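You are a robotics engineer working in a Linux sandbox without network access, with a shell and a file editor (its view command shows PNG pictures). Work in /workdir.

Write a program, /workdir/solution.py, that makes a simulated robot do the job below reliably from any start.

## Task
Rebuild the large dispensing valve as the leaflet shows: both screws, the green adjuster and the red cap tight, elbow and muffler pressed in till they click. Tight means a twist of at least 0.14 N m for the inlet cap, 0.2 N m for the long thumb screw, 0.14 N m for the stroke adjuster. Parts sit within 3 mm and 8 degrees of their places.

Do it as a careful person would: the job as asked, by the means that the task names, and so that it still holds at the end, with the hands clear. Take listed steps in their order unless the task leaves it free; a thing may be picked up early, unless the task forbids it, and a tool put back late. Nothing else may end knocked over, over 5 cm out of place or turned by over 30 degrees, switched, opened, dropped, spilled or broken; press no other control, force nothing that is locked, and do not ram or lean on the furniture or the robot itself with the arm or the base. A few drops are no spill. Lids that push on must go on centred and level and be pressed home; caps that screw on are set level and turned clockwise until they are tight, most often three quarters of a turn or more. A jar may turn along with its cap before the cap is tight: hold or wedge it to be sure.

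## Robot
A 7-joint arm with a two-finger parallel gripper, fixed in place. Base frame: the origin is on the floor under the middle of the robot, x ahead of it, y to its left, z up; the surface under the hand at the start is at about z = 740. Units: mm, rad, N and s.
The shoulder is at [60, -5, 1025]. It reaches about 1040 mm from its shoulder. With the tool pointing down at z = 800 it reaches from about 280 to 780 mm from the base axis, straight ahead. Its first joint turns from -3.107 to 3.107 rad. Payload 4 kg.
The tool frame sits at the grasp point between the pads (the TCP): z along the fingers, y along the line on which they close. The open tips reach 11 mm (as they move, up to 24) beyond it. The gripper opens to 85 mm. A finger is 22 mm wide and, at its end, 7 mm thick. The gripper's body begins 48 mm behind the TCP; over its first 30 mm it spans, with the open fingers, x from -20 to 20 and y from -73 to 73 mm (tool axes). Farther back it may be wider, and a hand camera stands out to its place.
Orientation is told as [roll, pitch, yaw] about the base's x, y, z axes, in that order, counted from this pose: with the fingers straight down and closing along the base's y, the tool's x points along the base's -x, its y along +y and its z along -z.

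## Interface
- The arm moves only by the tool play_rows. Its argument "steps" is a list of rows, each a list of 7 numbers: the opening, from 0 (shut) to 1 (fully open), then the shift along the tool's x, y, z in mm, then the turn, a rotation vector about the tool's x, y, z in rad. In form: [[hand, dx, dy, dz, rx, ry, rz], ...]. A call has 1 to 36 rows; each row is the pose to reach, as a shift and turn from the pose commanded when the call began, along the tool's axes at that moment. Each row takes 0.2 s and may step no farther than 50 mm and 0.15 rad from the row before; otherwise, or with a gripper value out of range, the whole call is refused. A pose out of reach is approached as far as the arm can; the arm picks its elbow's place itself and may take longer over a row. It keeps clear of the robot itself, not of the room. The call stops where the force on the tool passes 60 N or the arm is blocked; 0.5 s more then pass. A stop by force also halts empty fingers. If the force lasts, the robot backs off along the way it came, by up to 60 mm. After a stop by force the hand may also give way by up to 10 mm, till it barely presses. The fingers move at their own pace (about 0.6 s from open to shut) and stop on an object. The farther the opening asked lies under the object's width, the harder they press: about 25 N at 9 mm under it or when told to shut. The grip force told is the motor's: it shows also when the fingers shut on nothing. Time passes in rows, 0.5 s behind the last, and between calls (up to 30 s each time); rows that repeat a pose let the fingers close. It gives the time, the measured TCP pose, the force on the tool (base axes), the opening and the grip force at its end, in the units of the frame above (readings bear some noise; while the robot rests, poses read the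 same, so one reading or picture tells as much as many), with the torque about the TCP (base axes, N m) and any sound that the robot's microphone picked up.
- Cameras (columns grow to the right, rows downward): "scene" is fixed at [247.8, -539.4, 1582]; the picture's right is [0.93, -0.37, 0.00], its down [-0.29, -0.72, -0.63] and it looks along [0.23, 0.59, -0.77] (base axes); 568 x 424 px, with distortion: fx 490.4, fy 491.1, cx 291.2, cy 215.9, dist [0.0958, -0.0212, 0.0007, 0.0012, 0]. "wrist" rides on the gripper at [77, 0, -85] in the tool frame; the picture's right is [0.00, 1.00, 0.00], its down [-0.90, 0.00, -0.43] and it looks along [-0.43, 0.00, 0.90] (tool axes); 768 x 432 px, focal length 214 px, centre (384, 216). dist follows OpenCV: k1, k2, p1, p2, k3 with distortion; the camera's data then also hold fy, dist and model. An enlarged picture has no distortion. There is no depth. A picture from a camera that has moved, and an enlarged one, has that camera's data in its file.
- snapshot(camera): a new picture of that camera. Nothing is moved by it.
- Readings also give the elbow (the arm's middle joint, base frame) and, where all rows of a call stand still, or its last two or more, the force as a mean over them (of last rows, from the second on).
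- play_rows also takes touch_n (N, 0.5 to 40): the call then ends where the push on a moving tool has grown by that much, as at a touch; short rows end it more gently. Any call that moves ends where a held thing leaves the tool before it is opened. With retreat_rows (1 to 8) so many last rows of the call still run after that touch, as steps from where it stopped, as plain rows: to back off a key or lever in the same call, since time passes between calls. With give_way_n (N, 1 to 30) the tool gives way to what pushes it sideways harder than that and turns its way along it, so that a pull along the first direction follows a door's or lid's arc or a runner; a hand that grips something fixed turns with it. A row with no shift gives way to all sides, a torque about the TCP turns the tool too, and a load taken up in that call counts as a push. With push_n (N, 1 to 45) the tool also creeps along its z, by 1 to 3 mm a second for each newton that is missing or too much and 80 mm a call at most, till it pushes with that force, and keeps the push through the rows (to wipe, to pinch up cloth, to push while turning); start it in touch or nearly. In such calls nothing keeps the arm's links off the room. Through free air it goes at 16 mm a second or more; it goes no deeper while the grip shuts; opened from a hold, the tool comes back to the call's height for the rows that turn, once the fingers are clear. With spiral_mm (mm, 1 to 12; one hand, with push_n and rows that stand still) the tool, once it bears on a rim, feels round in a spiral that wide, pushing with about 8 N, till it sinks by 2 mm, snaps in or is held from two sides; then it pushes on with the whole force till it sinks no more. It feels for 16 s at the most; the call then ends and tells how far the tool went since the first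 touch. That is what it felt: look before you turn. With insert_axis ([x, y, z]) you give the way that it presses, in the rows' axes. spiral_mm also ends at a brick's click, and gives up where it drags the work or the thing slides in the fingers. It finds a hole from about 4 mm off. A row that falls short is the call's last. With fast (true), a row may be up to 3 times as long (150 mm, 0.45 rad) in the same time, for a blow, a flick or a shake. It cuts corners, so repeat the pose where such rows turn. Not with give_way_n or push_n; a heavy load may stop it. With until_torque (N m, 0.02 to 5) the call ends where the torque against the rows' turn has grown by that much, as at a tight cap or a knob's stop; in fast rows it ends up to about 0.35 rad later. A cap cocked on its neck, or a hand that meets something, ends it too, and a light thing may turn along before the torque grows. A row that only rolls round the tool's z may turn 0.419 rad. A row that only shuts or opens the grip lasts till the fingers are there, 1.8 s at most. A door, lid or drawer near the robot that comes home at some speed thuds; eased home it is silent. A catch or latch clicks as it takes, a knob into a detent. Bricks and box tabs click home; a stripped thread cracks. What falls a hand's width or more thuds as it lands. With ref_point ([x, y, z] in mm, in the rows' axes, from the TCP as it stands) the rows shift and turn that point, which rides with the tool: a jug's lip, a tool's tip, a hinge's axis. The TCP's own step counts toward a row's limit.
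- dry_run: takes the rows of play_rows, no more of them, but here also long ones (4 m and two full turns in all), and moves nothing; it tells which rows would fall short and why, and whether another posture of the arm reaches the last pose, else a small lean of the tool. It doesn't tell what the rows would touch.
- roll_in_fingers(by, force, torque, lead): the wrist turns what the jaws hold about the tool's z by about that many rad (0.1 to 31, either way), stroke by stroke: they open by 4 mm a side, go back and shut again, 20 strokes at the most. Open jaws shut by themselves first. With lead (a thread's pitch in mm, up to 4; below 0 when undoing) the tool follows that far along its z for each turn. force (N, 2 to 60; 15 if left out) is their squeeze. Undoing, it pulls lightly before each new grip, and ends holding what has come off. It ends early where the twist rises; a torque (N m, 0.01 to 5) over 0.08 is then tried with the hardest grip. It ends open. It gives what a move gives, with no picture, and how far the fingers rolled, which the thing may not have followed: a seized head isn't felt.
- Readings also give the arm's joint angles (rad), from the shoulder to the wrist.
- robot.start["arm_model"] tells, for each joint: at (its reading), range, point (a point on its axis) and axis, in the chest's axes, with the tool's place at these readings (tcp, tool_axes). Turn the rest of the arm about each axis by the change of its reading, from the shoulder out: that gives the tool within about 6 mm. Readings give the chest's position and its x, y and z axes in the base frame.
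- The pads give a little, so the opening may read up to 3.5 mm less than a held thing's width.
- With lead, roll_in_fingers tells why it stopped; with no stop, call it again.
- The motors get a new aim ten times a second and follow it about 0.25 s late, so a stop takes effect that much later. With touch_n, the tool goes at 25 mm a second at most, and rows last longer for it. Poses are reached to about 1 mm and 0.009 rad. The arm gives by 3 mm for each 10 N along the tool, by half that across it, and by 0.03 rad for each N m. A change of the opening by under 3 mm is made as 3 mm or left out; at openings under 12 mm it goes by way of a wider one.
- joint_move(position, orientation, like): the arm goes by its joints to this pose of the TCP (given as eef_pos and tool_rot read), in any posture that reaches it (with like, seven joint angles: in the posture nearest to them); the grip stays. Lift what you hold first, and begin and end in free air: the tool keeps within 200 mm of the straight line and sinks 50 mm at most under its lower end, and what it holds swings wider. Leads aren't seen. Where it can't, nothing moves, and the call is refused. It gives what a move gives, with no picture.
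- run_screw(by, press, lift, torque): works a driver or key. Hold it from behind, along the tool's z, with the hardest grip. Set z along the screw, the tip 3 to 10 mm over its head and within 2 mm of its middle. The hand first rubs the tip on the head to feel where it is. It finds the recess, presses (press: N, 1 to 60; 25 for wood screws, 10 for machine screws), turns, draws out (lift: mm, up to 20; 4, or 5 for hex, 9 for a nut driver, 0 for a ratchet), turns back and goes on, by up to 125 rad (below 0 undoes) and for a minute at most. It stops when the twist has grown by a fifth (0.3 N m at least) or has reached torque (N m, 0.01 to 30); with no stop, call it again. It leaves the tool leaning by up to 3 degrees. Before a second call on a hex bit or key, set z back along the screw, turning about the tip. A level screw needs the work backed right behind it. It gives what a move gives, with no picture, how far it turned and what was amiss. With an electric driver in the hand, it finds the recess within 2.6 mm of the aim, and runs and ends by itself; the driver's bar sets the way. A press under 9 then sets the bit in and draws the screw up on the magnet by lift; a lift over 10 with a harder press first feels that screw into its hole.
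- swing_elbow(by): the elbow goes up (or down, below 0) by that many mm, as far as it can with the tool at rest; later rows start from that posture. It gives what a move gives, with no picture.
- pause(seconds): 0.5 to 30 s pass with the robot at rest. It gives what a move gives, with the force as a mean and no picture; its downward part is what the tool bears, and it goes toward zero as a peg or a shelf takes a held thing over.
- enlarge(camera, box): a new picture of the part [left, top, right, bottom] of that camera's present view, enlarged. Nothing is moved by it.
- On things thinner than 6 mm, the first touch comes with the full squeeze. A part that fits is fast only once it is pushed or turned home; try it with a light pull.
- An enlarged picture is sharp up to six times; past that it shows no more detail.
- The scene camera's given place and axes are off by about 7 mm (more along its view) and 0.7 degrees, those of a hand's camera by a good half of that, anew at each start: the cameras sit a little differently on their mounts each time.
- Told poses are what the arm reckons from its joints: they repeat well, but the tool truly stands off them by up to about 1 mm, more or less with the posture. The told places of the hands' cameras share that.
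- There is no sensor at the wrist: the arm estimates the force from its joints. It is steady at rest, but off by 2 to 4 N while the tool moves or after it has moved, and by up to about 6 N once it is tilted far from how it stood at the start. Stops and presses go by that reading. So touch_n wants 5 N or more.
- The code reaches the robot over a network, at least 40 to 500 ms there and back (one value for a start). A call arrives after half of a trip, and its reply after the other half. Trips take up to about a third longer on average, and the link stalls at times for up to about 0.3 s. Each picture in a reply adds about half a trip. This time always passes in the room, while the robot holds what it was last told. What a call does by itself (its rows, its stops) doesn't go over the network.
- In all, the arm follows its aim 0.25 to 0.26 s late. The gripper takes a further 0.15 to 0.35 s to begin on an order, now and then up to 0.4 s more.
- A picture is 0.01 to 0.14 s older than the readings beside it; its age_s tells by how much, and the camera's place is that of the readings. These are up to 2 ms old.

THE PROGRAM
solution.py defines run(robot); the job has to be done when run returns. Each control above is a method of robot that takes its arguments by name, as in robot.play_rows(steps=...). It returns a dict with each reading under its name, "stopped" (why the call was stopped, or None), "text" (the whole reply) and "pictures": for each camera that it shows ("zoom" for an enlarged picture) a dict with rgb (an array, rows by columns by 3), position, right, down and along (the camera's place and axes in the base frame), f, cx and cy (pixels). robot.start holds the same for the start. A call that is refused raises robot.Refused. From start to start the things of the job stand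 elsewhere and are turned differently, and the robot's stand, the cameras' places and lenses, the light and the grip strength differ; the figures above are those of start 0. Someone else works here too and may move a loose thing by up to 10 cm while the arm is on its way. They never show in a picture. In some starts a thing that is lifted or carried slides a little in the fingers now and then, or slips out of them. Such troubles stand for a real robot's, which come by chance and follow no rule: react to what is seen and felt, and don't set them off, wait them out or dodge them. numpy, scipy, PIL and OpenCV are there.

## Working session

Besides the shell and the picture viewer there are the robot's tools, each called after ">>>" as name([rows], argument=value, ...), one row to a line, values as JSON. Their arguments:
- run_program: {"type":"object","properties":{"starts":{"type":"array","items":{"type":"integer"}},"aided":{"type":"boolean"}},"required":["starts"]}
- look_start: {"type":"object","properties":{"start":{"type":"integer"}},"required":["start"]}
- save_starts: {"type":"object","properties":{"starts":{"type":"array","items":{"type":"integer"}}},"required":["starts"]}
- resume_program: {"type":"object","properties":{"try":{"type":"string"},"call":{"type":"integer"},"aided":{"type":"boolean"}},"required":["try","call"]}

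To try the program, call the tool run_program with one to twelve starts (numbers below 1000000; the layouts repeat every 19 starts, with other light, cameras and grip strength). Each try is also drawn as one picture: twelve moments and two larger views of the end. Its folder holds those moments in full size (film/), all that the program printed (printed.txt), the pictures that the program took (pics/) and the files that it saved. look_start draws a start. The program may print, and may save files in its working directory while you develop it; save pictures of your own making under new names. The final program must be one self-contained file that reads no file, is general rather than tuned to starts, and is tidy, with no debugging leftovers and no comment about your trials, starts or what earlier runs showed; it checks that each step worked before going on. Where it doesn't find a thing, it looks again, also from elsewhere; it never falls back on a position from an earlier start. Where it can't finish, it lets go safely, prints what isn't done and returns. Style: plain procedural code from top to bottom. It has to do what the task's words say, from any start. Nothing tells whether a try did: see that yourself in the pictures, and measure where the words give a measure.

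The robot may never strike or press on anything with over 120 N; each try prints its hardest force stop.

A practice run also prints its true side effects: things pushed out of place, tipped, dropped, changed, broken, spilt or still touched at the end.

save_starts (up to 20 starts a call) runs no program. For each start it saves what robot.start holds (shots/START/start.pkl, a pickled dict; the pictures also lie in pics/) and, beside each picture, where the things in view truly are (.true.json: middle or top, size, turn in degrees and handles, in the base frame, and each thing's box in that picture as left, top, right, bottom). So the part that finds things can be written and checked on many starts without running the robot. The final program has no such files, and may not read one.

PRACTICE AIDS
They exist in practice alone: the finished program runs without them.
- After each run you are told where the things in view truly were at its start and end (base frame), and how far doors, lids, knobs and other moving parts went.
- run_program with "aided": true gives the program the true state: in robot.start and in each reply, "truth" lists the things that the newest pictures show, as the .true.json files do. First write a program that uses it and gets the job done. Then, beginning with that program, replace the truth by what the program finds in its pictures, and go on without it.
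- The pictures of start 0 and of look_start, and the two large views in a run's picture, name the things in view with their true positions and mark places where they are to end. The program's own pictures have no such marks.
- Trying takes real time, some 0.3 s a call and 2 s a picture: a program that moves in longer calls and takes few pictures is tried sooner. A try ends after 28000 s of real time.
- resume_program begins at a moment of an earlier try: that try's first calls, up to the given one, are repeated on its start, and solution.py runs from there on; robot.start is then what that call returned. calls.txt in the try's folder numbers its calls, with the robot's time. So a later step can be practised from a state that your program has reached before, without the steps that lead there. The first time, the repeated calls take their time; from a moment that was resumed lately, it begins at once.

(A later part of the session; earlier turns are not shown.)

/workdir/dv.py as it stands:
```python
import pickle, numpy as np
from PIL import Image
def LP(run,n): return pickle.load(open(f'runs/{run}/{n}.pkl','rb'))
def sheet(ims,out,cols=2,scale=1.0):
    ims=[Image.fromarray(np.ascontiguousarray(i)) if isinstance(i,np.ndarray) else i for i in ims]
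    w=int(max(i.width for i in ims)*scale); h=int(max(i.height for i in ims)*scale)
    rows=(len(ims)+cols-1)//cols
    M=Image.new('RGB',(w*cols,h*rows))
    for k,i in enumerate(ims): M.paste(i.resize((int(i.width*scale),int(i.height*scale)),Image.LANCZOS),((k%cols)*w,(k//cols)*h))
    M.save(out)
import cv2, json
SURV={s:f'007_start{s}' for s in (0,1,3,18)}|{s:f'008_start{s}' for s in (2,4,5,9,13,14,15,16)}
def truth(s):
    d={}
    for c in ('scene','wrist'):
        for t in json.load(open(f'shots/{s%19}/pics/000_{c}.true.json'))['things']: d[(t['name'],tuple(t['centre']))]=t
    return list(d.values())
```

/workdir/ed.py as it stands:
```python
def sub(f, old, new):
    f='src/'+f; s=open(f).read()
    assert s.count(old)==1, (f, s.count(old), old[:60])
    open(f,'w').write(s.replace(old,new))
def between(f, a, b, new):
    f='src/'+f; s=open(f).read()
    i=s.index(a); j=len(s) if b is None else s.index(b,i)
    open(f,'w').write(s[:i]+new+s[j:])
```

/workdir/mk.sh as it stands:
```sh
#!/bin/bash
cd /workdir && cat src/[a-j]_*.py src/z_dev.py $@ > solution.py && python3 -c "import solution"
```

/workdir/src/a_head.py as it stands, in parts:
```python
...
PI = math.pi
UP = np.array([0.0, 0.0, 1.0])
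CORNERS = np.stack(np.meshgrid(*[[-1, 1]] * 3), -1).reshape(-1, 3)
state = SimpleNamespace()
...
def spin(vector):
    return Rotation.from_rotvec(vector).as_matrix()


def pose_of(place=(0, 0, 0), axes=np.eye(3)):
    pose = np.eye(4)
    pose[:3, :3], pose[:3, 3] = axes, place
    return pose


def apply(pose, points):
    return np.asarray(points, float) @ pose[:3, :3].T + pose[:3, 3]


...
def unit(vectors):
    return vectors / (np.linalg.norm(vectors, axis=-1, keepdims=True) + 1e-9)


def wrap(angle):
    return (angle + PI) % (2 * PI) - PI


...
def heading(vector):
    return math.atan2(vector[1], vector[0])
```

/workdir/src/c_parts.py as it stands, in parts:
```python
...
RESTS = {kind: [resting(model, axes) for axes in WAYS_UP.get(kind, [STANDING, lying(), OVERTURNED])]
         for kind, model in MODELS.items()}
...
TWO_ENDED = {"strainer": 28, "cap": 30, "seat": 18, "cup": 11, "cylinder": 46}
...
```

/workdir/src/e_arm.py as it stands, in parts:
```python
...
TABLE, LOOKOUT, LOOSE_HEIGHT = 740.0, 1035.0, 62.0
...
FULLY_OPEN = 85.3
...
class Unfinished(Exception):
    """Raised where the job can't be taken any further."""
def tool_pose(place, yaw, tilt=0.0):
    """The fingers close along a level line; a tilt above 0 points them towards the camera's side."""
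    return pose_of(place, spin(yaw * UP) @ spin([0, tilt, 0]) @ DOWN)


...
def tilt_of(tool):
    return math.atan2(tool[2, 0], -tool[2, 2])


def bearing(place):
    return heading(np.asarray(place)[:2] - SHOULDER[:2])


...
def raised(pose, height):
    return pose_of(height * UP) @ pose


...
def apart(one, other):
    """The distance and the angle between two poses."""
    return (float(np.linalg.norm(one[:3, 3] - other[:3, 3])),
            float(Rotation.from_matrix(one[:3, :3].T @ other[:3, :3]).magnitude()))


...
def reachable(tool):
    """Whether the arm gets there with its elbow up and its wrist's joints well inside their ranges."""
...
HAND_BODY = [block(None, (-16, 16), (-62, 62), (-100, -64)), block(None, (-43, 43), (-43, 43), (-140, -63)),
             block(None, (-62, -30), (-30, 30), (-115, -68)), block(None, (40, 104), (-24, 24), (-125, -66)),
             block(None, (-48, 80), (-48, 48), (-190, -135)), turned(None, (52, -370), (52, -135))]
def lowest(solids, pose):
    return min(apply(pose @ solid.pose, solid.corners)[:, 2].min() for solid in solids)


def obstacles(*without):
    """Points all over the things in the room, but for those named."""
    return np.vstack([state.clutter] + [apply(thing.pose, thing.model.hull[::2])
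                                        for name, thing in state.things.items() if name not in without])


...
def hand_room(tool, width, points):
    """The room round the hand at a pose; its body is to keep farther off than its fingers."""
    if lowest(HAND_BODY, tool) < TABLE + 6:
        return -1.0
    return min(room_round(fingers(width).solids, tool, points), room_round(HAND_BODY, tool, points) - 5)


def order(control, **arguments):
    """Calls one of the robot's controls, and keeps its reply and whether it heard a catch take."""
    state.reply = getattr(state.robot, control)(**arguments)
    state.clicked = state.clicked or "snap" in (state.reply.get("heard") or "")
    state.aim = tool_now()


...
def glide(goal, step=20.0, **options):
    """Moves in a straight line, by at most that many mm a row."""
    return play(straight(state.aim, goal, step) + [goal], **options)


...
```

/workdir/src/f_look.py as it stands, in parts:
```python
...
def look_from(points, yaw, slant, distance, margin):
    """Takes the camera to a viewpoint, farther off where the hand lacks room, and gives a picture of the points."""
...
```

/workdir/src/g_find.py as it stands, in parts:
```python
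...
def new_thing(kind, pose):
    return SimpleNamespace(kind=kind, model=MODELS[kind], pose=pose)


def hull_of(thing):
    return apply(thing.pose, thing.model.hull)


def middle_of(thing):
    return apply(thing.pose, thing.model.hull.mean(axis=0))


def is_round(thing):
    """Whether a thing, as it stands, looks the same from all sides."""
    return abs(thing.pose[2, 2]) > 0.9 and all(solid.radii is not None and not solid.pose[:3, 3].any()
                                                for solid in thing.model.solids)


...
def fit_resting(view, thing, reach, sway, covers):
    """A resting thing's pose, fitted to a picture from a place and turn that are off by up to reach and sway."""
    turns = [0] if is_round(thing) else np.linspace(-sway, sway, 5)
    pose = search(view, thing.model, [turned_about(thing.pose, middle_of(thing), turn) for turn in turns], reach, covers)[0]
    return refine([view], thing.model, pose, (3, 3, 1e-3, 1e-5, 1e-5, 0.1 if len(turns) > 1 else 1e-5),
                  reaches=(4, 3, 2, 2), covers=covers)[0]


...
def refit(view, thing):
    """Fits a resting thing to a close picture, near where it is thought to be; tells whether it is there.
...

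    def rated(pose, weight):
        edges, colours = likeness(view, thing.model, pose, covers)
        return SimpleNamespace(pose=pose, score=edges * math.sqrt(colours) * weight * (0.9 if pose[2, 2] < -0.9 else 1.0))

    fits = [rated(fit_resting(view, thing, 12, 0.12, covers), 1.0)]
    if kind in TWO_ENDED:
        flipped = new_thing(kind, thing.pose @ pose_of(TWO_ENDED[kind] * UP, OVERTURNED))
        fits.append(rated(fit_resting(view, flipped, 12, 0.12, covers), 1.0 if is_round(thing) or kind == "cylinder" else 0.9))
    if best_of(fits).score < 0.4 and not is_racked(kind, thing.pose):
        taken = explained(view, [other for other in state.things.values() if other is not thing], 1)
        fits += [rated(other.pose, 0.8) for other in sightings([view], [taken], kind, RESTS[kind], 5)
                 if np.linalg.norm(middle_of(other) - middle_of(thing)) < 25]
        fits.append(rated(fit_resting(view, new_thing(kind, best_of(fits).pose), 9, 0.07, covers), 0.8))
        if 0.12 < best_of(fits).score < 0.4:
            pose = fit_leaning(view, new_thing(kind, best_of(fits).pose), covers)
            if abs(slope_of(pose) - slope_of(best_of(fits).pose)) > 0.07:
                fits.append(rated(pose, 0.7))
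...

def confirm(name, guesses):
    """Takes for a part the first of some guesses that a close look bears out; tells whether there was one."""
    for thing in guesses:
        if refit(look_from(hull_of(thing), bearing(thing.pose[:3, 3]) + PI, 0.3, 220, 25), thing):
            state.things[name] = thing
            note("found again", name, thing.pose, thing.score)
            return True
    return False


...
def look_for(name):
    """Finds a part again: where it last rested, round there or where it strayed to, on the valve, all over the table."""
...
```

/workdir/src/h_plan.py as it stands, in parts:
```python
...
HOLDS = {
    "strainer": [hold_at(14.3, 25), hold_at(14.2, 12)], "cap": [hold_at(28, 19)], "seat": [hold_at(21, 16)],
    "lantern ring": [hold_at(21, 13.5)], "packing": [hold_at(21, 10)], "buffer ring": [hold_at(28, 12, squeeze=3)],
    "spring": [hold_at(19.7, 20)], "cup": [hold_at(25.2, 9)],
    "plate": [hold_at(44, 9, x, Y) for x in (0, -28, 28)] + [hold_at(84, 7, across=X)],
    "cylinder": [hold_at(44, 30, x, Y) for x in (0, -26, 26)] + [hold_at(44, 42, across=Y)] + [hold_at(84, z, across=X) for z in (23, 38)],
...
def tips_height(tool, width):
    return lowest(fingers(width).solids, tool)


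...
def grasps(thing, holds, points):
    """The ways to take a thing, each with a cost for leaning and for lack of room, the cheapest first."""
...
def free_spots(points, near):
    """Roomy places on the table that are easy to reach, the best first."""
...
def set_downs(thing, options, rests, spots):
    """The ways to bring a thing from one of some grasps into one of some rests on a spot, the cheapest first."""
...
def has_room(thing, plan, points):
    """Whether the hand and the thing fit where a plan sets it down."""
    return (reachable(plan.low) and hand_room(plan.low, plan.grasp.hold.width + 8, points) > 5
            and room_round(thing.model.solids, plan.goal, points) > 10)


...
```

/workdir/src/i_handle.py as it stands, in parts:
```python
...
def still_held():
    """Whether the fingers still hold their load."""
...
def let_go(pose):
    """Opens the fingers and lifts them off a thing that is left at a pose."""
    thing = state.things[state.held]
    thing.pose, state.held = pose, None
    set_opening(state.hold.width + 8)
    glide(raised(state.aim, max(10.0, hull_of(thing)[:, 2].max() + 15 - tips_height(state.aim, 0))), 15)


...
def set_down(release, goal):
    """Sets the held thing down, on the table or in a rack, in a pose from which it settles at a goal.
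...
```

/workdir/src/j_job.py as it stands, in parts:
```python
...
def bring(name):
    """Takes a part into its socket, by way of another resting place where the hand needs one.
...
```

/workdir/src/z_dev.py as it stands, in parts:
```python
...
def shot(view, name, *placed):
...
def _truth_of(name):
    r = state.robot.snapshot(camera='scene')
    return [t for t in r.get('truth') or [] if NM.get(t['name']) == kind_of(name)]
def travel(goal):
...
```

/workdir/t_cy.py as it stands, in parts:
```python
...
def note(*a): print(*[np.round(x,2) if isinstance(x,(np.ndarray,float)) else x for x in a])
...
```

```bash
cd /workdir && cat > z_flip.py <<'E'

FAST = True
class _Done(Exception): pass
_pick, _install2, _righting = pick, install, [False]
_rng = np.random.default_rng(5)
def pick(name, grasp):
    if _righting[0] and state.things[name].pose[2, 2] > 0.9: raise _Done()
    return _pick(name, grasp)
def _flip_plan(thing, hold, angle, pts):
    for g in sorted(grasps(thing, [hold], pts), key=lambda g: -abs(tilt_of(g.tool))):
        t = tilt_of(g.tool); new = t - np.sign(t) * angle
        if abs(new) > 1.1 or t == 0: continue
        for spot in free_spots(pts, thing.pose[:3, 3])[:6]:
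            for roll in PI + np.array([0, 1, -1, 2, -2, 3, -3, 4, -4, 5, -5, 6, -6]) * PI / 8:
                tool = tool_pose(np.r_[spot, 0], bearing(spot) + roll, new)
                tool = pose_of(np.r_[spot - apply(tool @ g.grip, thing.model.hull.mean(axis=0))[:2], 0]) @ tool
                z = min(lowest(thing.model.solids, tool @ g.grip), lowest(HAND_BODY, tool) - 8, tips_height(tool, hold.width))
                tool = raised(tool, TABLE + 2 - z)
                if reachable(tool) and reachable(raised(tool, 50)) and hand_room(tool, 85, pts) > 8: return g, tool
def _flip(name, k, angle):
    for _ in range(4):
        thing, pts = state.things[name], obstacles(name)
        hold = HOLDS[thing.kind][k]
        plan = _flip_plan(thing, hold, angle, pts)
        if plan is None:
            rests = [r for r in RESTS[thing.kind] if abs(r[2, 2] - thing.pose[2, 2]) < 0.45]
            ps = set_downs(thing, grasps(thing, HOLDS[thing.kind], pts), rests, free_spots(pts, thing.pose[:3, 3])[:4])
            tried = 0
            for p in ps:
                if apart(pose_of(axes=p.goal[:3, :3]), pose_of(axes=spin((heading(p.goal[:3, 0]) - heading(thing.pose[:3, 0])) * UP) @ thing.pose[:3, :3]))[1] < 0.3 and has_room(thing, p, pts):
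                    tried += 1
                    if _flip_plan(new_thing(thing.kind, p.goal), hold, angle, pts): break
                    if tried > 30: p = None; break
            else: p = None
            if p is None: note('SKIP no way', name, k); return False
            if not (_pick(name, p.grasp) and set_down(p.release, p.goal)): look_for(name)
            continue
        g, tool = plan
        if _pick(name, g) and travel(raised(tool, 30)) and still_held() and glide(tool, 5):
            pose = tool @ state.grip
            let_go(pose); state.opening = FULLY_OPEN
            glide(raised(state.aim, 50))
            order('pause', seconds=1)
            note('SKIP flipped', name, [(t['centre'], t['tilt'], t['yaw']) for t in _truth_of(name)])
            state.strayed_to, state.failed = middle_of(thing) + [30, 30, 0], []
            ts = _truth_of(name)
            if ts: shot(look_from(np.array(ts[0]['centre']) + CORNERS * [60, 60, 25], bearing(thing.pose[:3, 3]) + PI, 0.3, 220, 25), 'flip ' + name)
            if not look_for(name): raise Unfinished('not found')
            note('SKIP found', name, state.things[name].pose[2, :3])
            return True
        look_for(name)
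    return False
def _try(name, seq):
    for k, angle in seq:
        if not _flip(name, k, angle): break
    t0 = state.reply['time_s']
    _righting[0] = True
    try:
        bring(name)
    except _Done:
        note('SKIP righted', name, state.reply['time_s'] - t0, [(t['centre'], t['tilt'], t['yaw']) for t in _truth_of(name)])
    _righting[0] = False
def install(name):
    if name == 'plate':
        _try(name, [(3, 1.5)]) if state.things['valve'].pose[0, 3] % 2 < 1 else 0
    if name == 'cylinder':
        _try(name, [(4, 1.45), (4, 1.3)])
        _try(name, [(0, 1.5)])
    if name == 'cover':
        _try(name, [(5, 1.5)])
        _try(name, [(5, 1.5), (5, 1.5)])
        _try(name, [(0, 1.5)])
def move_aside(name, _m=move_aside):
    return _m(name) if _righting[0] else True
def summary(): print('\n'.join(l for l in _log if 'travel cut' not in l))
E
sed -i 's/        _try(name, \[(3, 1.5)\]) if state.*/        pass/' z_flip.py; ./mk.sh z_flip.py
```

```text
(no output)
```

>>> run_program(starts=[235,236], aided=true)

```text
start 235: the program ran to its end; ended at 787 s after 332 calls; force stops 0; side effects: none; picture: runs/036_start235/film.png
truly, at the start (base frame, mm): carbide seat middle [650.0, -33.0, 749.0], turned 69.0 degrees; lantern ring middle [459.0, -121.0, 747.0], turned -144.0 degrees; stem packing middle [427.0, 65.0, 746.0], turned -178.0 degrees; isolator plate middle [421.0, -302.0, 746.0], turned 50.0 degrees; air cylinder middle [453.0, -402.0, 767.0], turned -3.0 degrees; buffer ring middle [322.0, 197.0, 746.0], turned -127.0 degrees; closing spring middle [515.0, 187.0, 753.0], turned 138.0 degrees; spring cup middle [450.0, -28.0, 745.0], turned 132.0 degrees; cylinder cover middle [333.0, 63.0, 755.0],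 turned 76.0 degrees; inlet strainer middle [399.0, 22.0, 754.0], turned -113.0 degrees; needle piston middle [374.0, -169.0, 754.0], turned 142.0 degrees; inlet cap middle [402.0, 245.0, 755.0], turned -141.0 degrees; long thumb screw middle [618.0, -188.0, 803.0], turned -90.0 degrees; long thumb screw middle [618.0, -312.0, 803.0], turned -90.0 degrees; stroke adjuster middle [461.0, 127.0, 751.0], turned 114.0 degrees; air elbow middle [532.0, 240.0, 746.0], turned -9.0 degrees
truly, at the end (base frame, mm): carbide seat middle [650.0, -33.0, 749.0], turned 69.0 degrees; lantern ring middle [459.0, -121.0, 747.0], turned -144.0 degrees; stem packing middle [427.0, 65.0, 746.0], turned -178.0 degrees; isolator plate middle [419.0, -304.0, 746.0], turned 50.0 degrees; air cylinder middle [346.0, 322.0, 766.0], turned 50.0 degrees; buffer ring middle [322.0, 197.0, 746.0], turned -127.0 degrees; closing spring middle [515.0, 187.0, 753.0], turned 138.0 degrees; spring cup middle [450.0, -28.0, 745.0], turned 132.0 degrees; cylinder cover middle [488.0, -247.0, 755.0], turned 150.0 degrees; inlet strainer middle [399.0, 22.0, 754.0], turned -113.0 degrees; needle piston middle [374.0, -169.0, 754.0], turned 142.0 degrees; inlet cap middle [402.0, 245.0, 755.0], turned -141.0 degrees; long thumb screw middle [618.0, -188.0, 803.0], turned -90.0 degrees; long thumb screw middle [618.0, -312.0, 803.0], turned -90.0 degrees; stroke adjuster middle [461.0, 127.0, 751.0], turned 114.0 degrees; air elbow middle [532.0, 240.0, 746.0], turned -9.0 degrees
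[ 105] stock {'cylinder': 0.29, 'piston': 0.29} missing []
[ 161] SKIP flipped cylinder [([515.0, -204.0, 762.0], 90, -2.0)]
[ 170] SKIP found cylinder [0.0, 1.0, 0.0]
[ 201] SKIP flipped cylinder [([515.0, -204.0, 767.0], 0, 179.0)]
[ 210] SKIP found cylinder [-0.0, 0.0, 1.0]
[ 210] SKIP righted cylinder 0.00 [([515.0, -204.0, 767.0], 0, 179.0)]
[ 255] SKIP flipped cylinder [([515.0, -206.0, 782.0], 90, 89.0)]
[ 265] SKIP found cylinder [1.0, 0.0, -0.0]
[ 322] SKIP righted cylinder 57.40 [([346.0, 322.0, 766.0], 159, 50.0)]
[ 337] LOST cover 74.00 stopped in row 3: the held thing left the tool; the commanded pose is now the measured one None
[ 376] SKIP flipped cover [([518.0, -200.0, 762.0], 90, 133.0)]
[ 386] SKIP found cover [-0.0, 1.0, 0.0]
[ 416] SKIP righted cover 29.50 [([515.0, -198.0, 755.0], 0, -1.0)]
[ 450] SKIP flipped cover [([515.0, -203.0, 762.0], 90, 156.0)]
[ 462] SKIP found cover [-0.0, 1.0, 0.0]
[ 500] SKIP flipped cover [([513.0, -201.0, 755.0], 0, 22.0)]
[ 509] SKIP found cover [0.0, 0.0, 1.0]
[ 509] SKIP righted cover 0.00 [([513.0, -201.0, 755.0], 0, 22.0)]
[ 541] SKIP flipped cover [([440.0, -271.0, 763.0], 171, 44.0)]
[ 684] stock {'piston': 0.27, 'cover': 0.17} missing ['plate']
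[ 717] SKIP found cover [-0.0, -0.0, -1.0]
[ 783] SKIP righted cover 65.40 [([488.0, -247.0, 755.0], 0, 150.0)]

start 236: the program ran to its end; ended at 470 s after 184 calls; force stops 0; side effects: none; picture: runs/036_start236/film.png
truly, at the start (base frame, mm): carbide seat middle [328.0, -18.0, 749.0], turned 13.0 degrees; lantern ring middle [430.0, 167.0, 747.0], turned 98.0 degrees; stem packing middle [330.0, -60.0, 746.0], turned 178.0 degrees; isolator plate middle [649.0, 72.0, 746.0], turned 141.0 degrees; air cylinder middle [494.0, -375.0, 767.0], turned -47.0 degrees; buffer ring middle [321.0, 196.0, 746.0], turned -161.0 degrees; closing spring middle [489.0, 159.0, 753.0], turned 121.0 degrees; spring cup middle [542.0, 220.0, 745.0], turned 71.0 degrees; cylinder cover middle [455.0, -230.0, 755.0], turned -99.0 degrees; inlet strainer middle [569.0, 315.0, 754.0], turned 159.0 degrees; needle piston middle [511.0, -114.0, 754.0], turned 90.0 degrees; inlet cap middle [399.0, 83.0, 755.0], turned 75.0 degrees; long thumb screw middle [618.0, -188.0, 803.0], turned -90.0 degrees; long thumb screw middle [618.0, -312.0, 803.0], turned -90.0 degrees; stroke adjuster middle [453.0, 272.0, 751.0], turned 84.0 degrees; air elbow middle [556.0, 98.0, 746.0], turned -97.0 degrees
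truly, at the end (base frame, mm): carbide seat middle [328.0, -18.0, 749.0], turned 13.0 degrees; lantern ring middle [430.0, 167.0, 747.0], turned 98.0 degrees; stem packing middle [330.0, -60.0, 746.0], turned 178.0 degrees; isolator plate middle [649.0, 72.0, 746.0], turned 141.0 degrees; air cylinder middle [337.0, -197.0, 762.0], turned 5.0 degrees; buffer ring middle [321.0, 196.0, 746.0], turned -161.0 degrees; closing spring middle [489.0, 159.0, 753.0], turned 121.0 degrees; spring cup middle [542.0, 220.0, 745.0], turned 71.0 degrees; cylinder cover middle [455.0, -230.0, 755.0], turned -99.0 degrees; inlet strainer middle [569.0, 315.0, 754.0], turned 159.0 degrees; needle piston middle [511.0, -114.0, 754.0], turned 90.0 degrees; inlet cap middle [399.0, 83.0, 755.0], turned 75.0 degrees; long thumb screw middle [618.0, -188.0, 803.0], turned -90.0 degrees; long thumb screw middle [618.0, -312.0, 803.0], turned -90.0 degrees; stroke adjuster middle [453.0, 272.0, 751.0], turned 84.0 degrees; air elbow middle [556.0, 98.0, 746.0], turned -97.0 degrees
Stopped: the cylinder can't be got into its place. Not done: strainer, cap, seat, lantern ring, packing, plate, cylinder, buffer ring, piston, spring, cup, cover, first screw, second screw, adjuster, elbow, muffler.
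[ 127] stock {} missing []
[ 173] SKIP flipped cylinder [([337.0, -197.0, 762.0], 90, 5.0)]
[ 185] SKIP found cylinder [-0.0, 1.0, 0.0]
```

```bash
cd /workdir && sed -n '/ 185\]/,$p' runs/036_start236/log.txt | cut -c1-220 | head -70; echo; sed -n '/ 255\]/,/ 337\]/p' runs/036_start235/log.txt | cut -c1-220; ls runs/036_start235 runs/036_start236 | grep jpg | tr '\n' ' '; cat ov.py
```

```text
[ 185] refit cylinder [0.43, 0.45] moved [4.0, -45.88, 0.0] up 0.00
[ 185]    truth cylinder [0.34, -7.32, -0.0] tilt 90 yaw 5.00
[ 185] found again cylinder <[339.01, -216.58, 762.0] [0.0948, -2.1769, -2.1769]> 0.44
[ 185] SKIP found cylinder [-0.0, 1.0, 0.0]
[ 190] refit cylinder [0.49, 0.57] moved [-4.69, 45.03, 0.0] up 0.00
[ 190]    truth cylinder [0.39, 1.46, -0.0] tilt 90 yaw 5.00
[ 194] refit cylinder [0.44, 0.45] moved [4.86, -44.93, 0.0] up -0.00
[ 194]    truth cylinder [0.16, -7.42, -0.0] tilt 90 yaw 5.00
[ 194] found again cylinder <[339.18, -216.48, 762.0] [0.0945, -2.1771, -2.1771]> 0.44
[ 199] refit cylinder [0.48, 0.56] moved [-4.63, 45.26, 0.0] up 0.00
[ 199]    truth cylinder [0.16, 1.13, -0.0] tilt 90 yaw 5.00
[ 204] refit cylinder [0.45, 0.46] moved [4.65, -45.64, 0.0] up -0.00
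[ 204]    truth cylinder [0.13, -7.03, -0.0] tilt 90 yaw 5.00
[ 204] found again cylinder <[339.21, -216.87, 762.0] [0.0943, -2.1771, -2.1771]> 0.44
[ 209] refit cylinder [0.48, 0.56] moved [-4.71, 45.68, 0.0] up 0.00
[ 209]    truth cylinder [0.18, 1.09, -0.0] tilt 90 yaw 5.00
[ 213] refit cylinder [0.43, 0.44] moved [4.83, -45.35, 0.0] up -0.00
[ 213]    truth cylinder [0.01, -7.36, -0.0] tilt 90 yaw 5.00
[ 213] found again cylinder <[339.33, -216.54, 762.0] [0.0945, -2.177, -2.177]> 0.44
[ 218] refit cylinder [0.47, 0.54] moved [-4.66, 45.32, 0.0] up 0.00
[ 218]    truth cylinder [0.04, 1.12, -0.0] tilt 90 yaw 5.00
[ 222] refit cylinder [0.44, 0.46] moved [4.52, -45.48, 0.0] up -0.00
[ 222]    truth cylinder [0.15, -7.2, -0.0] tilt 90 yaw 5.00
[ 222] found again cylinder <[339.19, -216.7, 762.0] [0.0945, -2.177, -2.177]> 0.44
[ 222] plan cylinder pick 84 -1.48 -0.35 85.30 put None [756.22, -262.68, 771.64] -4.28 0.93
[ 230] refit cylinder [0.29, 0.55] moved [-3.46, 46.02, -0.0] up 0.00
[ 230]    truth cylinder [-1.0, 0.58, -0.0] tilt 90 yaw 5.00
[ 238] refit cylinder [0.42, 0.44] moved [3.46, -45.88, 0.0] up -0.00
[ 238]    truth cylinder [0.16, -7.35, -0.0] tilt 90 yaw 5.00
[ 238] found again cylinder <[339.18, -216.55, 762.0] [0.0948, -2.1769, -2.1769]> 0.44
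[ 238] plan cylinder pick 84 -1.48 -0.35 85.30 put None [756.22, -262.68, 771.64] -4.28 0.93
[ 246] refit cylinder [0.29, 0.55] moved [-3.4, 45.82, -0.0] up 0.00
[ 246]    truth cylinder [-1.08, 0.63, -0.0] tilt 90 yaw 5.00
[ 254] refit cylinder [0.42, 0.44] moved [3.43, -45.93, 0.0] up -0.00
[ 254]    truth cylinder [0.14, -7.24, -0.0] tilt 90 yaw 5.00
[ 254] found again cylinder <[339.21, -216.66, 762.0] [0.0949, -2.1768, -2.1768]> 0.44
[ 254] plan cylinder pick 84 -1.48 -0.35 85.30 put None [756.22, -262.68, 771.64] -4.28 0.93
[ 261] refit cylinder [0.32, 0.59] moved [-3.46, 46.02, -0.0] up 0.00
[ 261]    truth cylinder [-1.07, 0.53, -0.0] tilt 90 yaw 5.00
[ 269] refit cylinder [0.43, 0.45] moved [3.24, -46.11, 0.0] up -0.00
[ 269]    truth cylinder [0.35, -7.15, -0.0] tilt 90 yaw 5.00
[ 269] found again cylinder <[338.99, -216.75, 762.0] [0.0944, -2.1771, -2.1771]> 0.44
[ 269] plan cylinder pick 84 -1.48 -0.35 85.30 put None [756.22, -262.68, 771.64] -4.28 0.93
[ 276] refit cylinder [0.32, 0.59] moved [-3.48, 45.98, -0.0] up 0.00
[ 276]    truth cylinder [-0.81, 0.67, -0.0] tilt 90 yaw 5.00
[ 284] refit cylinder [0.43, 0.45] moved [3.57, -45.97, 0.0] up -0.00
[ 284]    truth cylinder [0.26, -7.16, -0.0] tilt 90 yaw 5.00
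[ 284] found again cylinder <[339.08, -216.74, 762.0] [0.0945, -2.177, -2.177]> 0.44
[ 284] plan cylinder pick 84 -1.48 -0.35 85.30 put None [756.22, -262.68, 771.64] -4.28 0.93
[ 292] refit cylinder [0.31, 0.58] moved [-3.51, 45.93, -0.0] up 0.00
[ 292]    truth cylinder [-0.86, 0.72, -0.0] tilt 90 yaw 5.00
[ 299] refit cylinder [0.44, 0.45] moved [3.81, -45.9, 0.0] up -0.00
[ 299]    truth cylinder [-0.05, -7.19, -0.0] tilt 90 yaw 5.00
[ 299] found again cylinder <[339.38, -216.71, 762.0] [0.0939, -2.1773, -2.1773]> 0.44
[ 299] plan cylinder pick 84 -1.48 -0.35 85.30 put None [756.22, -262.68, 771.64] -4.28 0.93
[ 307] refit cylinder [0.31, 0.55] moved [-3.92, 45.85, -0.0] up 0.00
[ 307]    truth cylinder [-0.78, 0.76, -0.0] tilt 90 yaw 5.00
[ 315] refit cylinder [0.44, 0.45] moved [3.86, -45.99, 0.0] up -0.00
[ 315]    truth cylinder [0.03, -7.05, -0.0] tilt 90 yaw 5.00
[ 315] found again cylinder <[339.32, -216.85, 762.0] [0.0949, -2.1769, -2.1769]> 0.44
[ 315] plan cylinder pick 84 -1.48 -0.35 85.30 put None [756.22, -262.68, 771.64] -4.28 0.93
[ 323] refit cylinder [0.31, 0.58] moved [-3.63, 45.96, -0.0] up 0.00
[ 323]    truth cylinder [-0.99, 0.79, -0.0] tilt 90 yaw 5.00
[ 330] refit cylinder [0.43, 0.45] moved [3.46, -45.66, 0.0] up -0.00
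[ 330]    truth cylinder [0.19, -7.36, -0.0] tilt 90 yaw 5.00
[ 330] found again cylinder <[339.15, -216.54, 762.0] [0.0945, -2.177, -2.177]> 0.44
[ 330] plan cylinder pick 84 -1.48 -0.35 85.30 put None [756.22, -262.68, 771.64] -4.28 0.93
[ 338] refit cylinder [0.33, 0.6] moved [-3.6, 45.9, -0.0] up 0.00
[ 338]    truth cylinder [-0.84, 0.54, -0.0] tilt 90 yaw 5.00
[ 345] refit cylinder [0.44, 0.46] moved [3.69, -46.19, 0.0] up -0.00

[ 255] SKIP flipped cylinder [([515.0, -206.0, 782.0], 90, 89.0)]
[ 261] on table cylinder [([515.0, -203.0, 782.0], 0.26), ([515.0, -199.0, 782.0], 0.23)]
[ 265] refit cylinder [0.36, 0.38, 0.31, 0.29, 0.17, 0.19, 0.14, 0.3] moved [-0.72, -46.03, -0.0] up -0.00
[ 265]    truth cylinder [-0.0, -8.96, 0.0] tilt 90 yaw 89.00
[ 265] found again cylinder <[514.47, -224.04, 782.0] [-1.2238, -1.1997, -1.2238]> 0.26
[ 265] SKIP found cylinder [1.0, 0.0, -0.0]
[ 265] plan cylinder pick 44 1.55 0.65 68 put None [520.84, -214.99, 808.88] -4.34 -0.51
[ 274] refit cylinder [0.68, 0.85] moved [1.34, 46.04, -0.0] up 0.00
[ 274]    truth cylinder [-0.24, -1.0, 0.0] tilt 90 yaw 89.00
[ 278] refit cylinder [0.35, 0.36, 0.32, 0.28, 0.17, 0.13, 0.31] moved [-1.49, -45.67, -0.0] up -0.00
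[ 278]    truth cylinder [0.11, -9.32, 0.0] tilt 90 yaw 89.00
[ 278] found again cylinder <[514.31, -223.67, 782.0] [-1.2251, -1.1989, -1.2251]> 0.26
[ 278] plan cylinder pick 44 -1.59 -0.35 68 put None [515.43, -180.1, 805.93] 1.55 0.81
[ 287] refit cylinder [0.23, 0.46] moved [0.85, 45.8, -0.0] up 0.00
[ 287]    truth cylinder [0.43, -1.13, 0.0] tilt 90 yaw 89.00
[ 293] refit cylinder [0.36, 0.4, 0.32, 0.29, 0.18, 0.14, 0.32] moved [-0.71, -46.18, -0.0] up -0.00
[ 293]    truth cylinder [0.0, -8.94, 0.0] tilt 90 yaw 89.00
[ 293] found again cylinder <[514.45, -224.05, 782.0] [-1.2242, -1.1995, -1.2242]> 0.26
[ 293] plan cylinder pick 44 1.55 0.35 68 put None [329.36, 318.34, 806.48] -2.27 -0.81
[ 302] refit cylinder [0.78, 0.71] moved [0.139, -0.097, -0.0] up -0.00
[ 302]    truth cylinder [-0.11, -8.85, 0.0] tilt 90 yaw 89.00
[ 309] closed cylinder -0.10 off [-0.101, -0.078, 0.037] [1.4, 1.3, 0.2]
[ 310] lifted [-0.9, 0.3, -3.4]
[ 320] set down [0.59, 0.01, 1.17] [-0.1, -0.3, -3.0]
[ 322] plan cylinder pick 44 -2.27 0.00 68 put plate [517.86, -19.36, 870.1] -4.71 0.00
[ 322] SKIP righted cylinder 57.40 [([346.0, 322.0, 766.0], 159, 50.0)]
[ 322] checkpoint 0
[ 322] checkpoint 0
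[ 322] checkpoint 0
[ 322] checkpoint 0
[ 322] checkpoint 0
[ 326] refit cover [0.38, 0.04, 0.3, 0.08] moved [-0.37, -0.44, 0.0] up 1.00
[ 326]    truth cover [0.2, -1.04, -0.5] tilt 0 yaw 76.00
[ 335] closed cover 0.00 off [0.64, -0.34, 0.35] [0.0, 0.8, 0.2]
[ 337] lifted [-0.8, 1.8, -0.9]
o001_cal.jpg o002_cal.jpg o003_cal.jpg o004_cal.jpg o005_cal.jpg o006_cal.jpg o007_rack.jpg o008_refit_cylinder.jpg o009_flip_cylinder.jpg o010_look_for_cylinder.jpg o011_refit_cylinder.jpg o012_refit_cylinder.jpg o013_flip_cylinder.jpg o014_look_for_cylinder.jpg o015_refit_cylinder.jpg o016_refit_cylinder.jpg o017_refit_cylinder.jpg o018_flip_cylinder.jpg o019_look_for_cylinder.jpg o020_refit_cylinder.jpg o021_refit_cylinder.jpg o022_refit_cylinder.jpg o023_refit_cylinder.jpg o024_refit_cylinder.jpg o025_refit_cylinder.jpg o026_refit_cover.jpg o027_look_for_cover.jpg o028_refit_cover.jpg o029_refit_cover.jpg o030_flip_cover.jpg o031_look_for_cover.jpg o032_refit_cover.jpg o033_refit_cover.jpg o034_refit_cover.jpg o035_flip_cover.jpg o036_look_for_cover.jpg o037_refit_cover.jpg o038_refit_cover.jpg o039_flip_cover.jpg o040_look_for_cover.jpg o041_refit_cover.jpg o042_refit_cover.jpg o043_flip_cover.jpg o044_look_for_cover.jpg o045_look_for_cover.jpg o046_look_for_cover.jpg o047_valve_cover.jpg o048_valve_cover.jpg o049_valve_cover.jpg o050_valve_cover.jpg o051_rack.jpg o052_refit_cover.jpg o053_refit_cover.jpg o054_refit_cover.jpg o001_cal.jpg o002_cal.jpg o003_cal.jpg o004_cal.jpg o005_cal.jpg o006_cal.jpg o007_rack.jpg o008_refit_cylinder.jpg o009_flip_cylinder.jpg o010_look_for_cylinder.jpg o011_refit_cylinder.jpg o012_refit_cylinder.jpg o013_refit_cylinder.jpg o014_refit_cylinder.jpg o015_refit_cylinder.jpg o016_refit_cylinder.jpg o017_refit_cylinder.jpg o018_refit_cylinder.jpg o019_refit_cylinder.jpg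 o020_refit_cylinder.jpg o021_refit_cylinder.jpg o022_refit_cylinder.jpg o023_refit_cylinder.jpg o024_refit_cylinder.jpg o025_refit_cylinder.jpg o026_refit_cylinder.jpg o027_refit_cylinder.jpg o028_refit_cylinder.jpg o029_refit_cylinder.jpg o030_refit_cylinder.jpg o031_refit_cylinder.jpg o032_refit_cylinder.jpg o033_refit_cylinder.jpg o034_refit_cylinder.jpg o035_refit_cylinder.jpg o036_refit_cylinder.jpg o037_refit_cylinder.jpg o038_refit_cylinder.jpg o039_refit_cylinder.jpg o040_refit_cylinder.jpg o041_refit_cylinder.jpg o042_refit_cylinder.jpg o043_refit_cylinder.jpg o044_refit_cylinder.jpg o045_refit_cylinder.jpg o046_refit_cylinder.jpg o047_refit_cylinder.jpg o048_refit_cylinder.jpg o049_refit_cylinder.jpg o050_refit_cylinder.jpg import sys,glob
from dv import *
run=sys.argv[1]; pats=sys.argv[2:]
fs=sorted({f for p in pats for f in glob.glob(f'runs/{run}/o*{p}*.jpg')})
from PIL import ImageDraw
ims=[]
for f in fs[:20]:
    i=Image.open(f).convert('RGB'); ImageDraw.Draw(i).text((4,4),f.split('/')[-1][:-4],fill=(255,255,0),font_size=26,stroke_width=2,stroke_fill=(0,0,0)); ims.append(i)
cols=1 if len(ims)==1 else 2 if len(ims)<=4 else 3 if len(ims)<=12 else 4
sheet(ims,'v/o.png',cols,{1:1.3,2:0.85,3:0.6,4:0.45}[cols])
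```

```bash
cd /workdir && python3 ov.py 036_start236 009_ 011_ 012_ 013_ 019_ 020_ && cp v/o.png v/o1.png && python3 ov.py 036_start235 018_ 020_ 021_ 023_ 025_ 043_ 044_ 052_ 053_
```

```text
(no output)
```

View /workdir/v/o1.png

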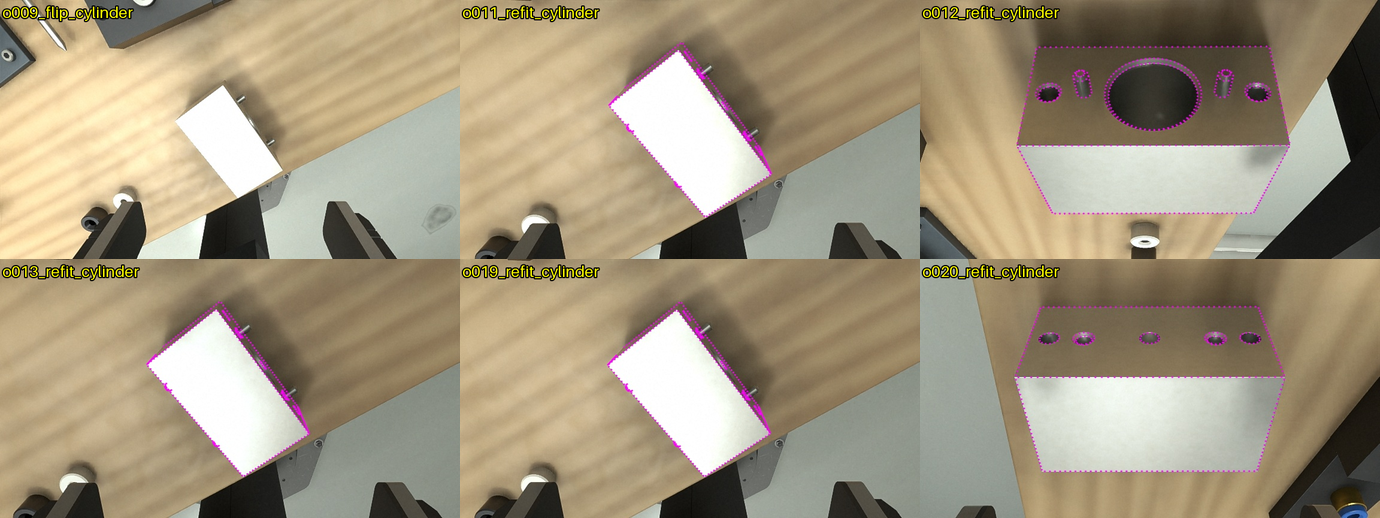

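View /workdir/v/o.png

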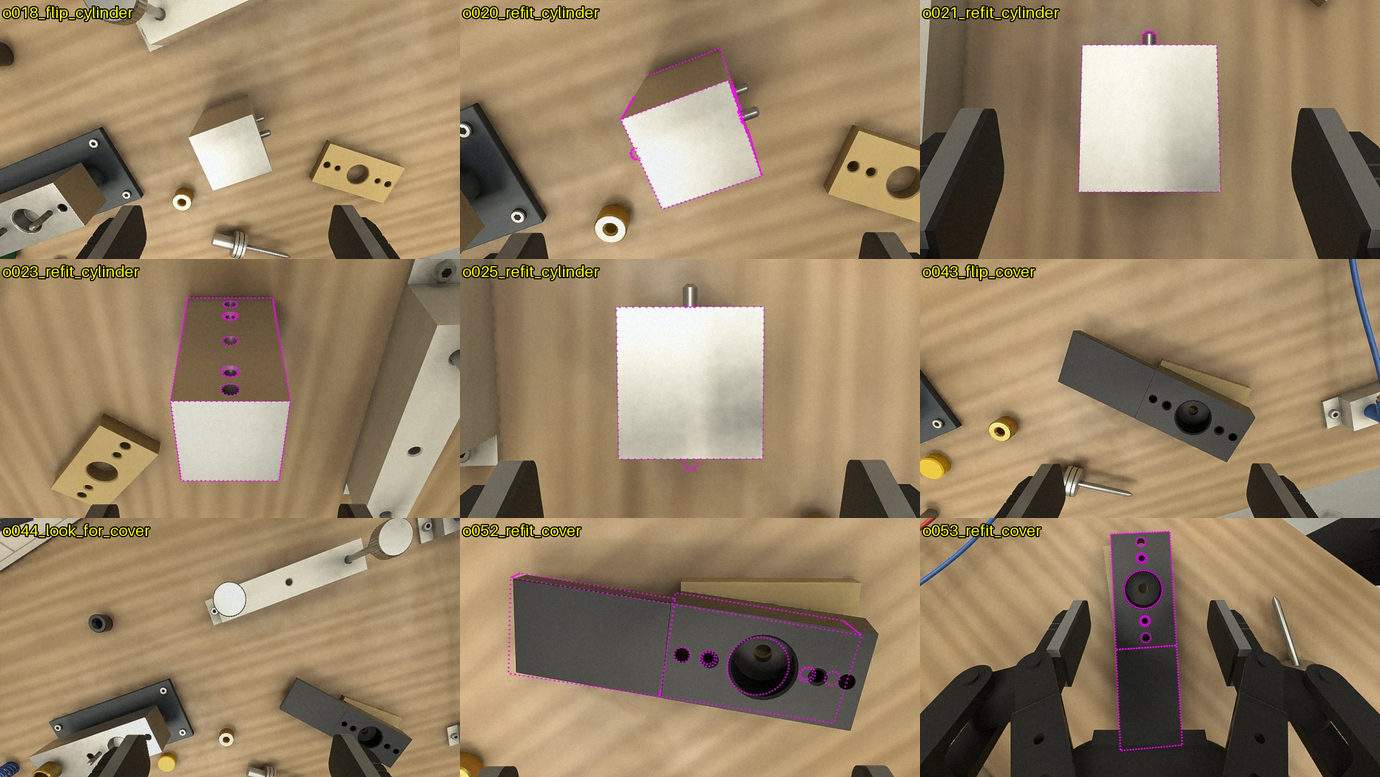

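```bash
cd /workdir && cat > e1.py <<'E'
from ed import *
sub('g_find.py','''        fits.append(rated(fit_resting(view, flipped, 12, 0.12, covers), 1.0 if is_round(thing) or kind == "cylinder" else 0.9))
''','''        end_shows = abs(unit(middle_of(thing) - view.pose[:3, 3]) @ thing.pose[:3, 2]) > 0.35
        fits.append(rated(fit_resting(view, flipped, 12, 0.12, covers), 1.0 if end_shows else 0.85))
''')
sub('g_find.py','''def confirm(name, guesses):''','''def look_closely(thing):
    """A close picture of a thing; of one that lies and may be end for end, it shows an end."""
    yaw, slant = bearing(thing.pose[:3, 3]) + PI, 0.3
    if thing.kind in TWO_ENDED and abs(thing.pose[2, 2]) < 0.5:
        yaw, slant = yaw + wrap(2 * (heading(thing.pose[:3, 2]) - yaw)) / 2, 0.6
    return look_from(hull_of(thing), yaw, slant, 220, 25)


def confirm(name, guesses):''')
sub('g_find.py','''refit(look_from(hull_of(thing), bearing(thing.pose[:3, 3]) + PI, 0.3, 220, 25), thing)''','''refit(look_closely(thing), thing)''')
E
PYTHONPATH=. python3 e1.py
python3 - <<'E'
s=open('z_flip.py').read()
s=s.replace('''        if abs(new) > 1.1 or t == 0: continue
''','''        if abs(new) > 1.1 or t == 0: continue
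        if thing.pose[2, 2] < 0.5 and (tool_pose((0, 0, 0), 0, new) @ g.grip)[2, 2] > 0: continue
''')
open('z_flip.py','w').write(s)
E
./mk.sh z_flip.py
```

```text
(no output)
```

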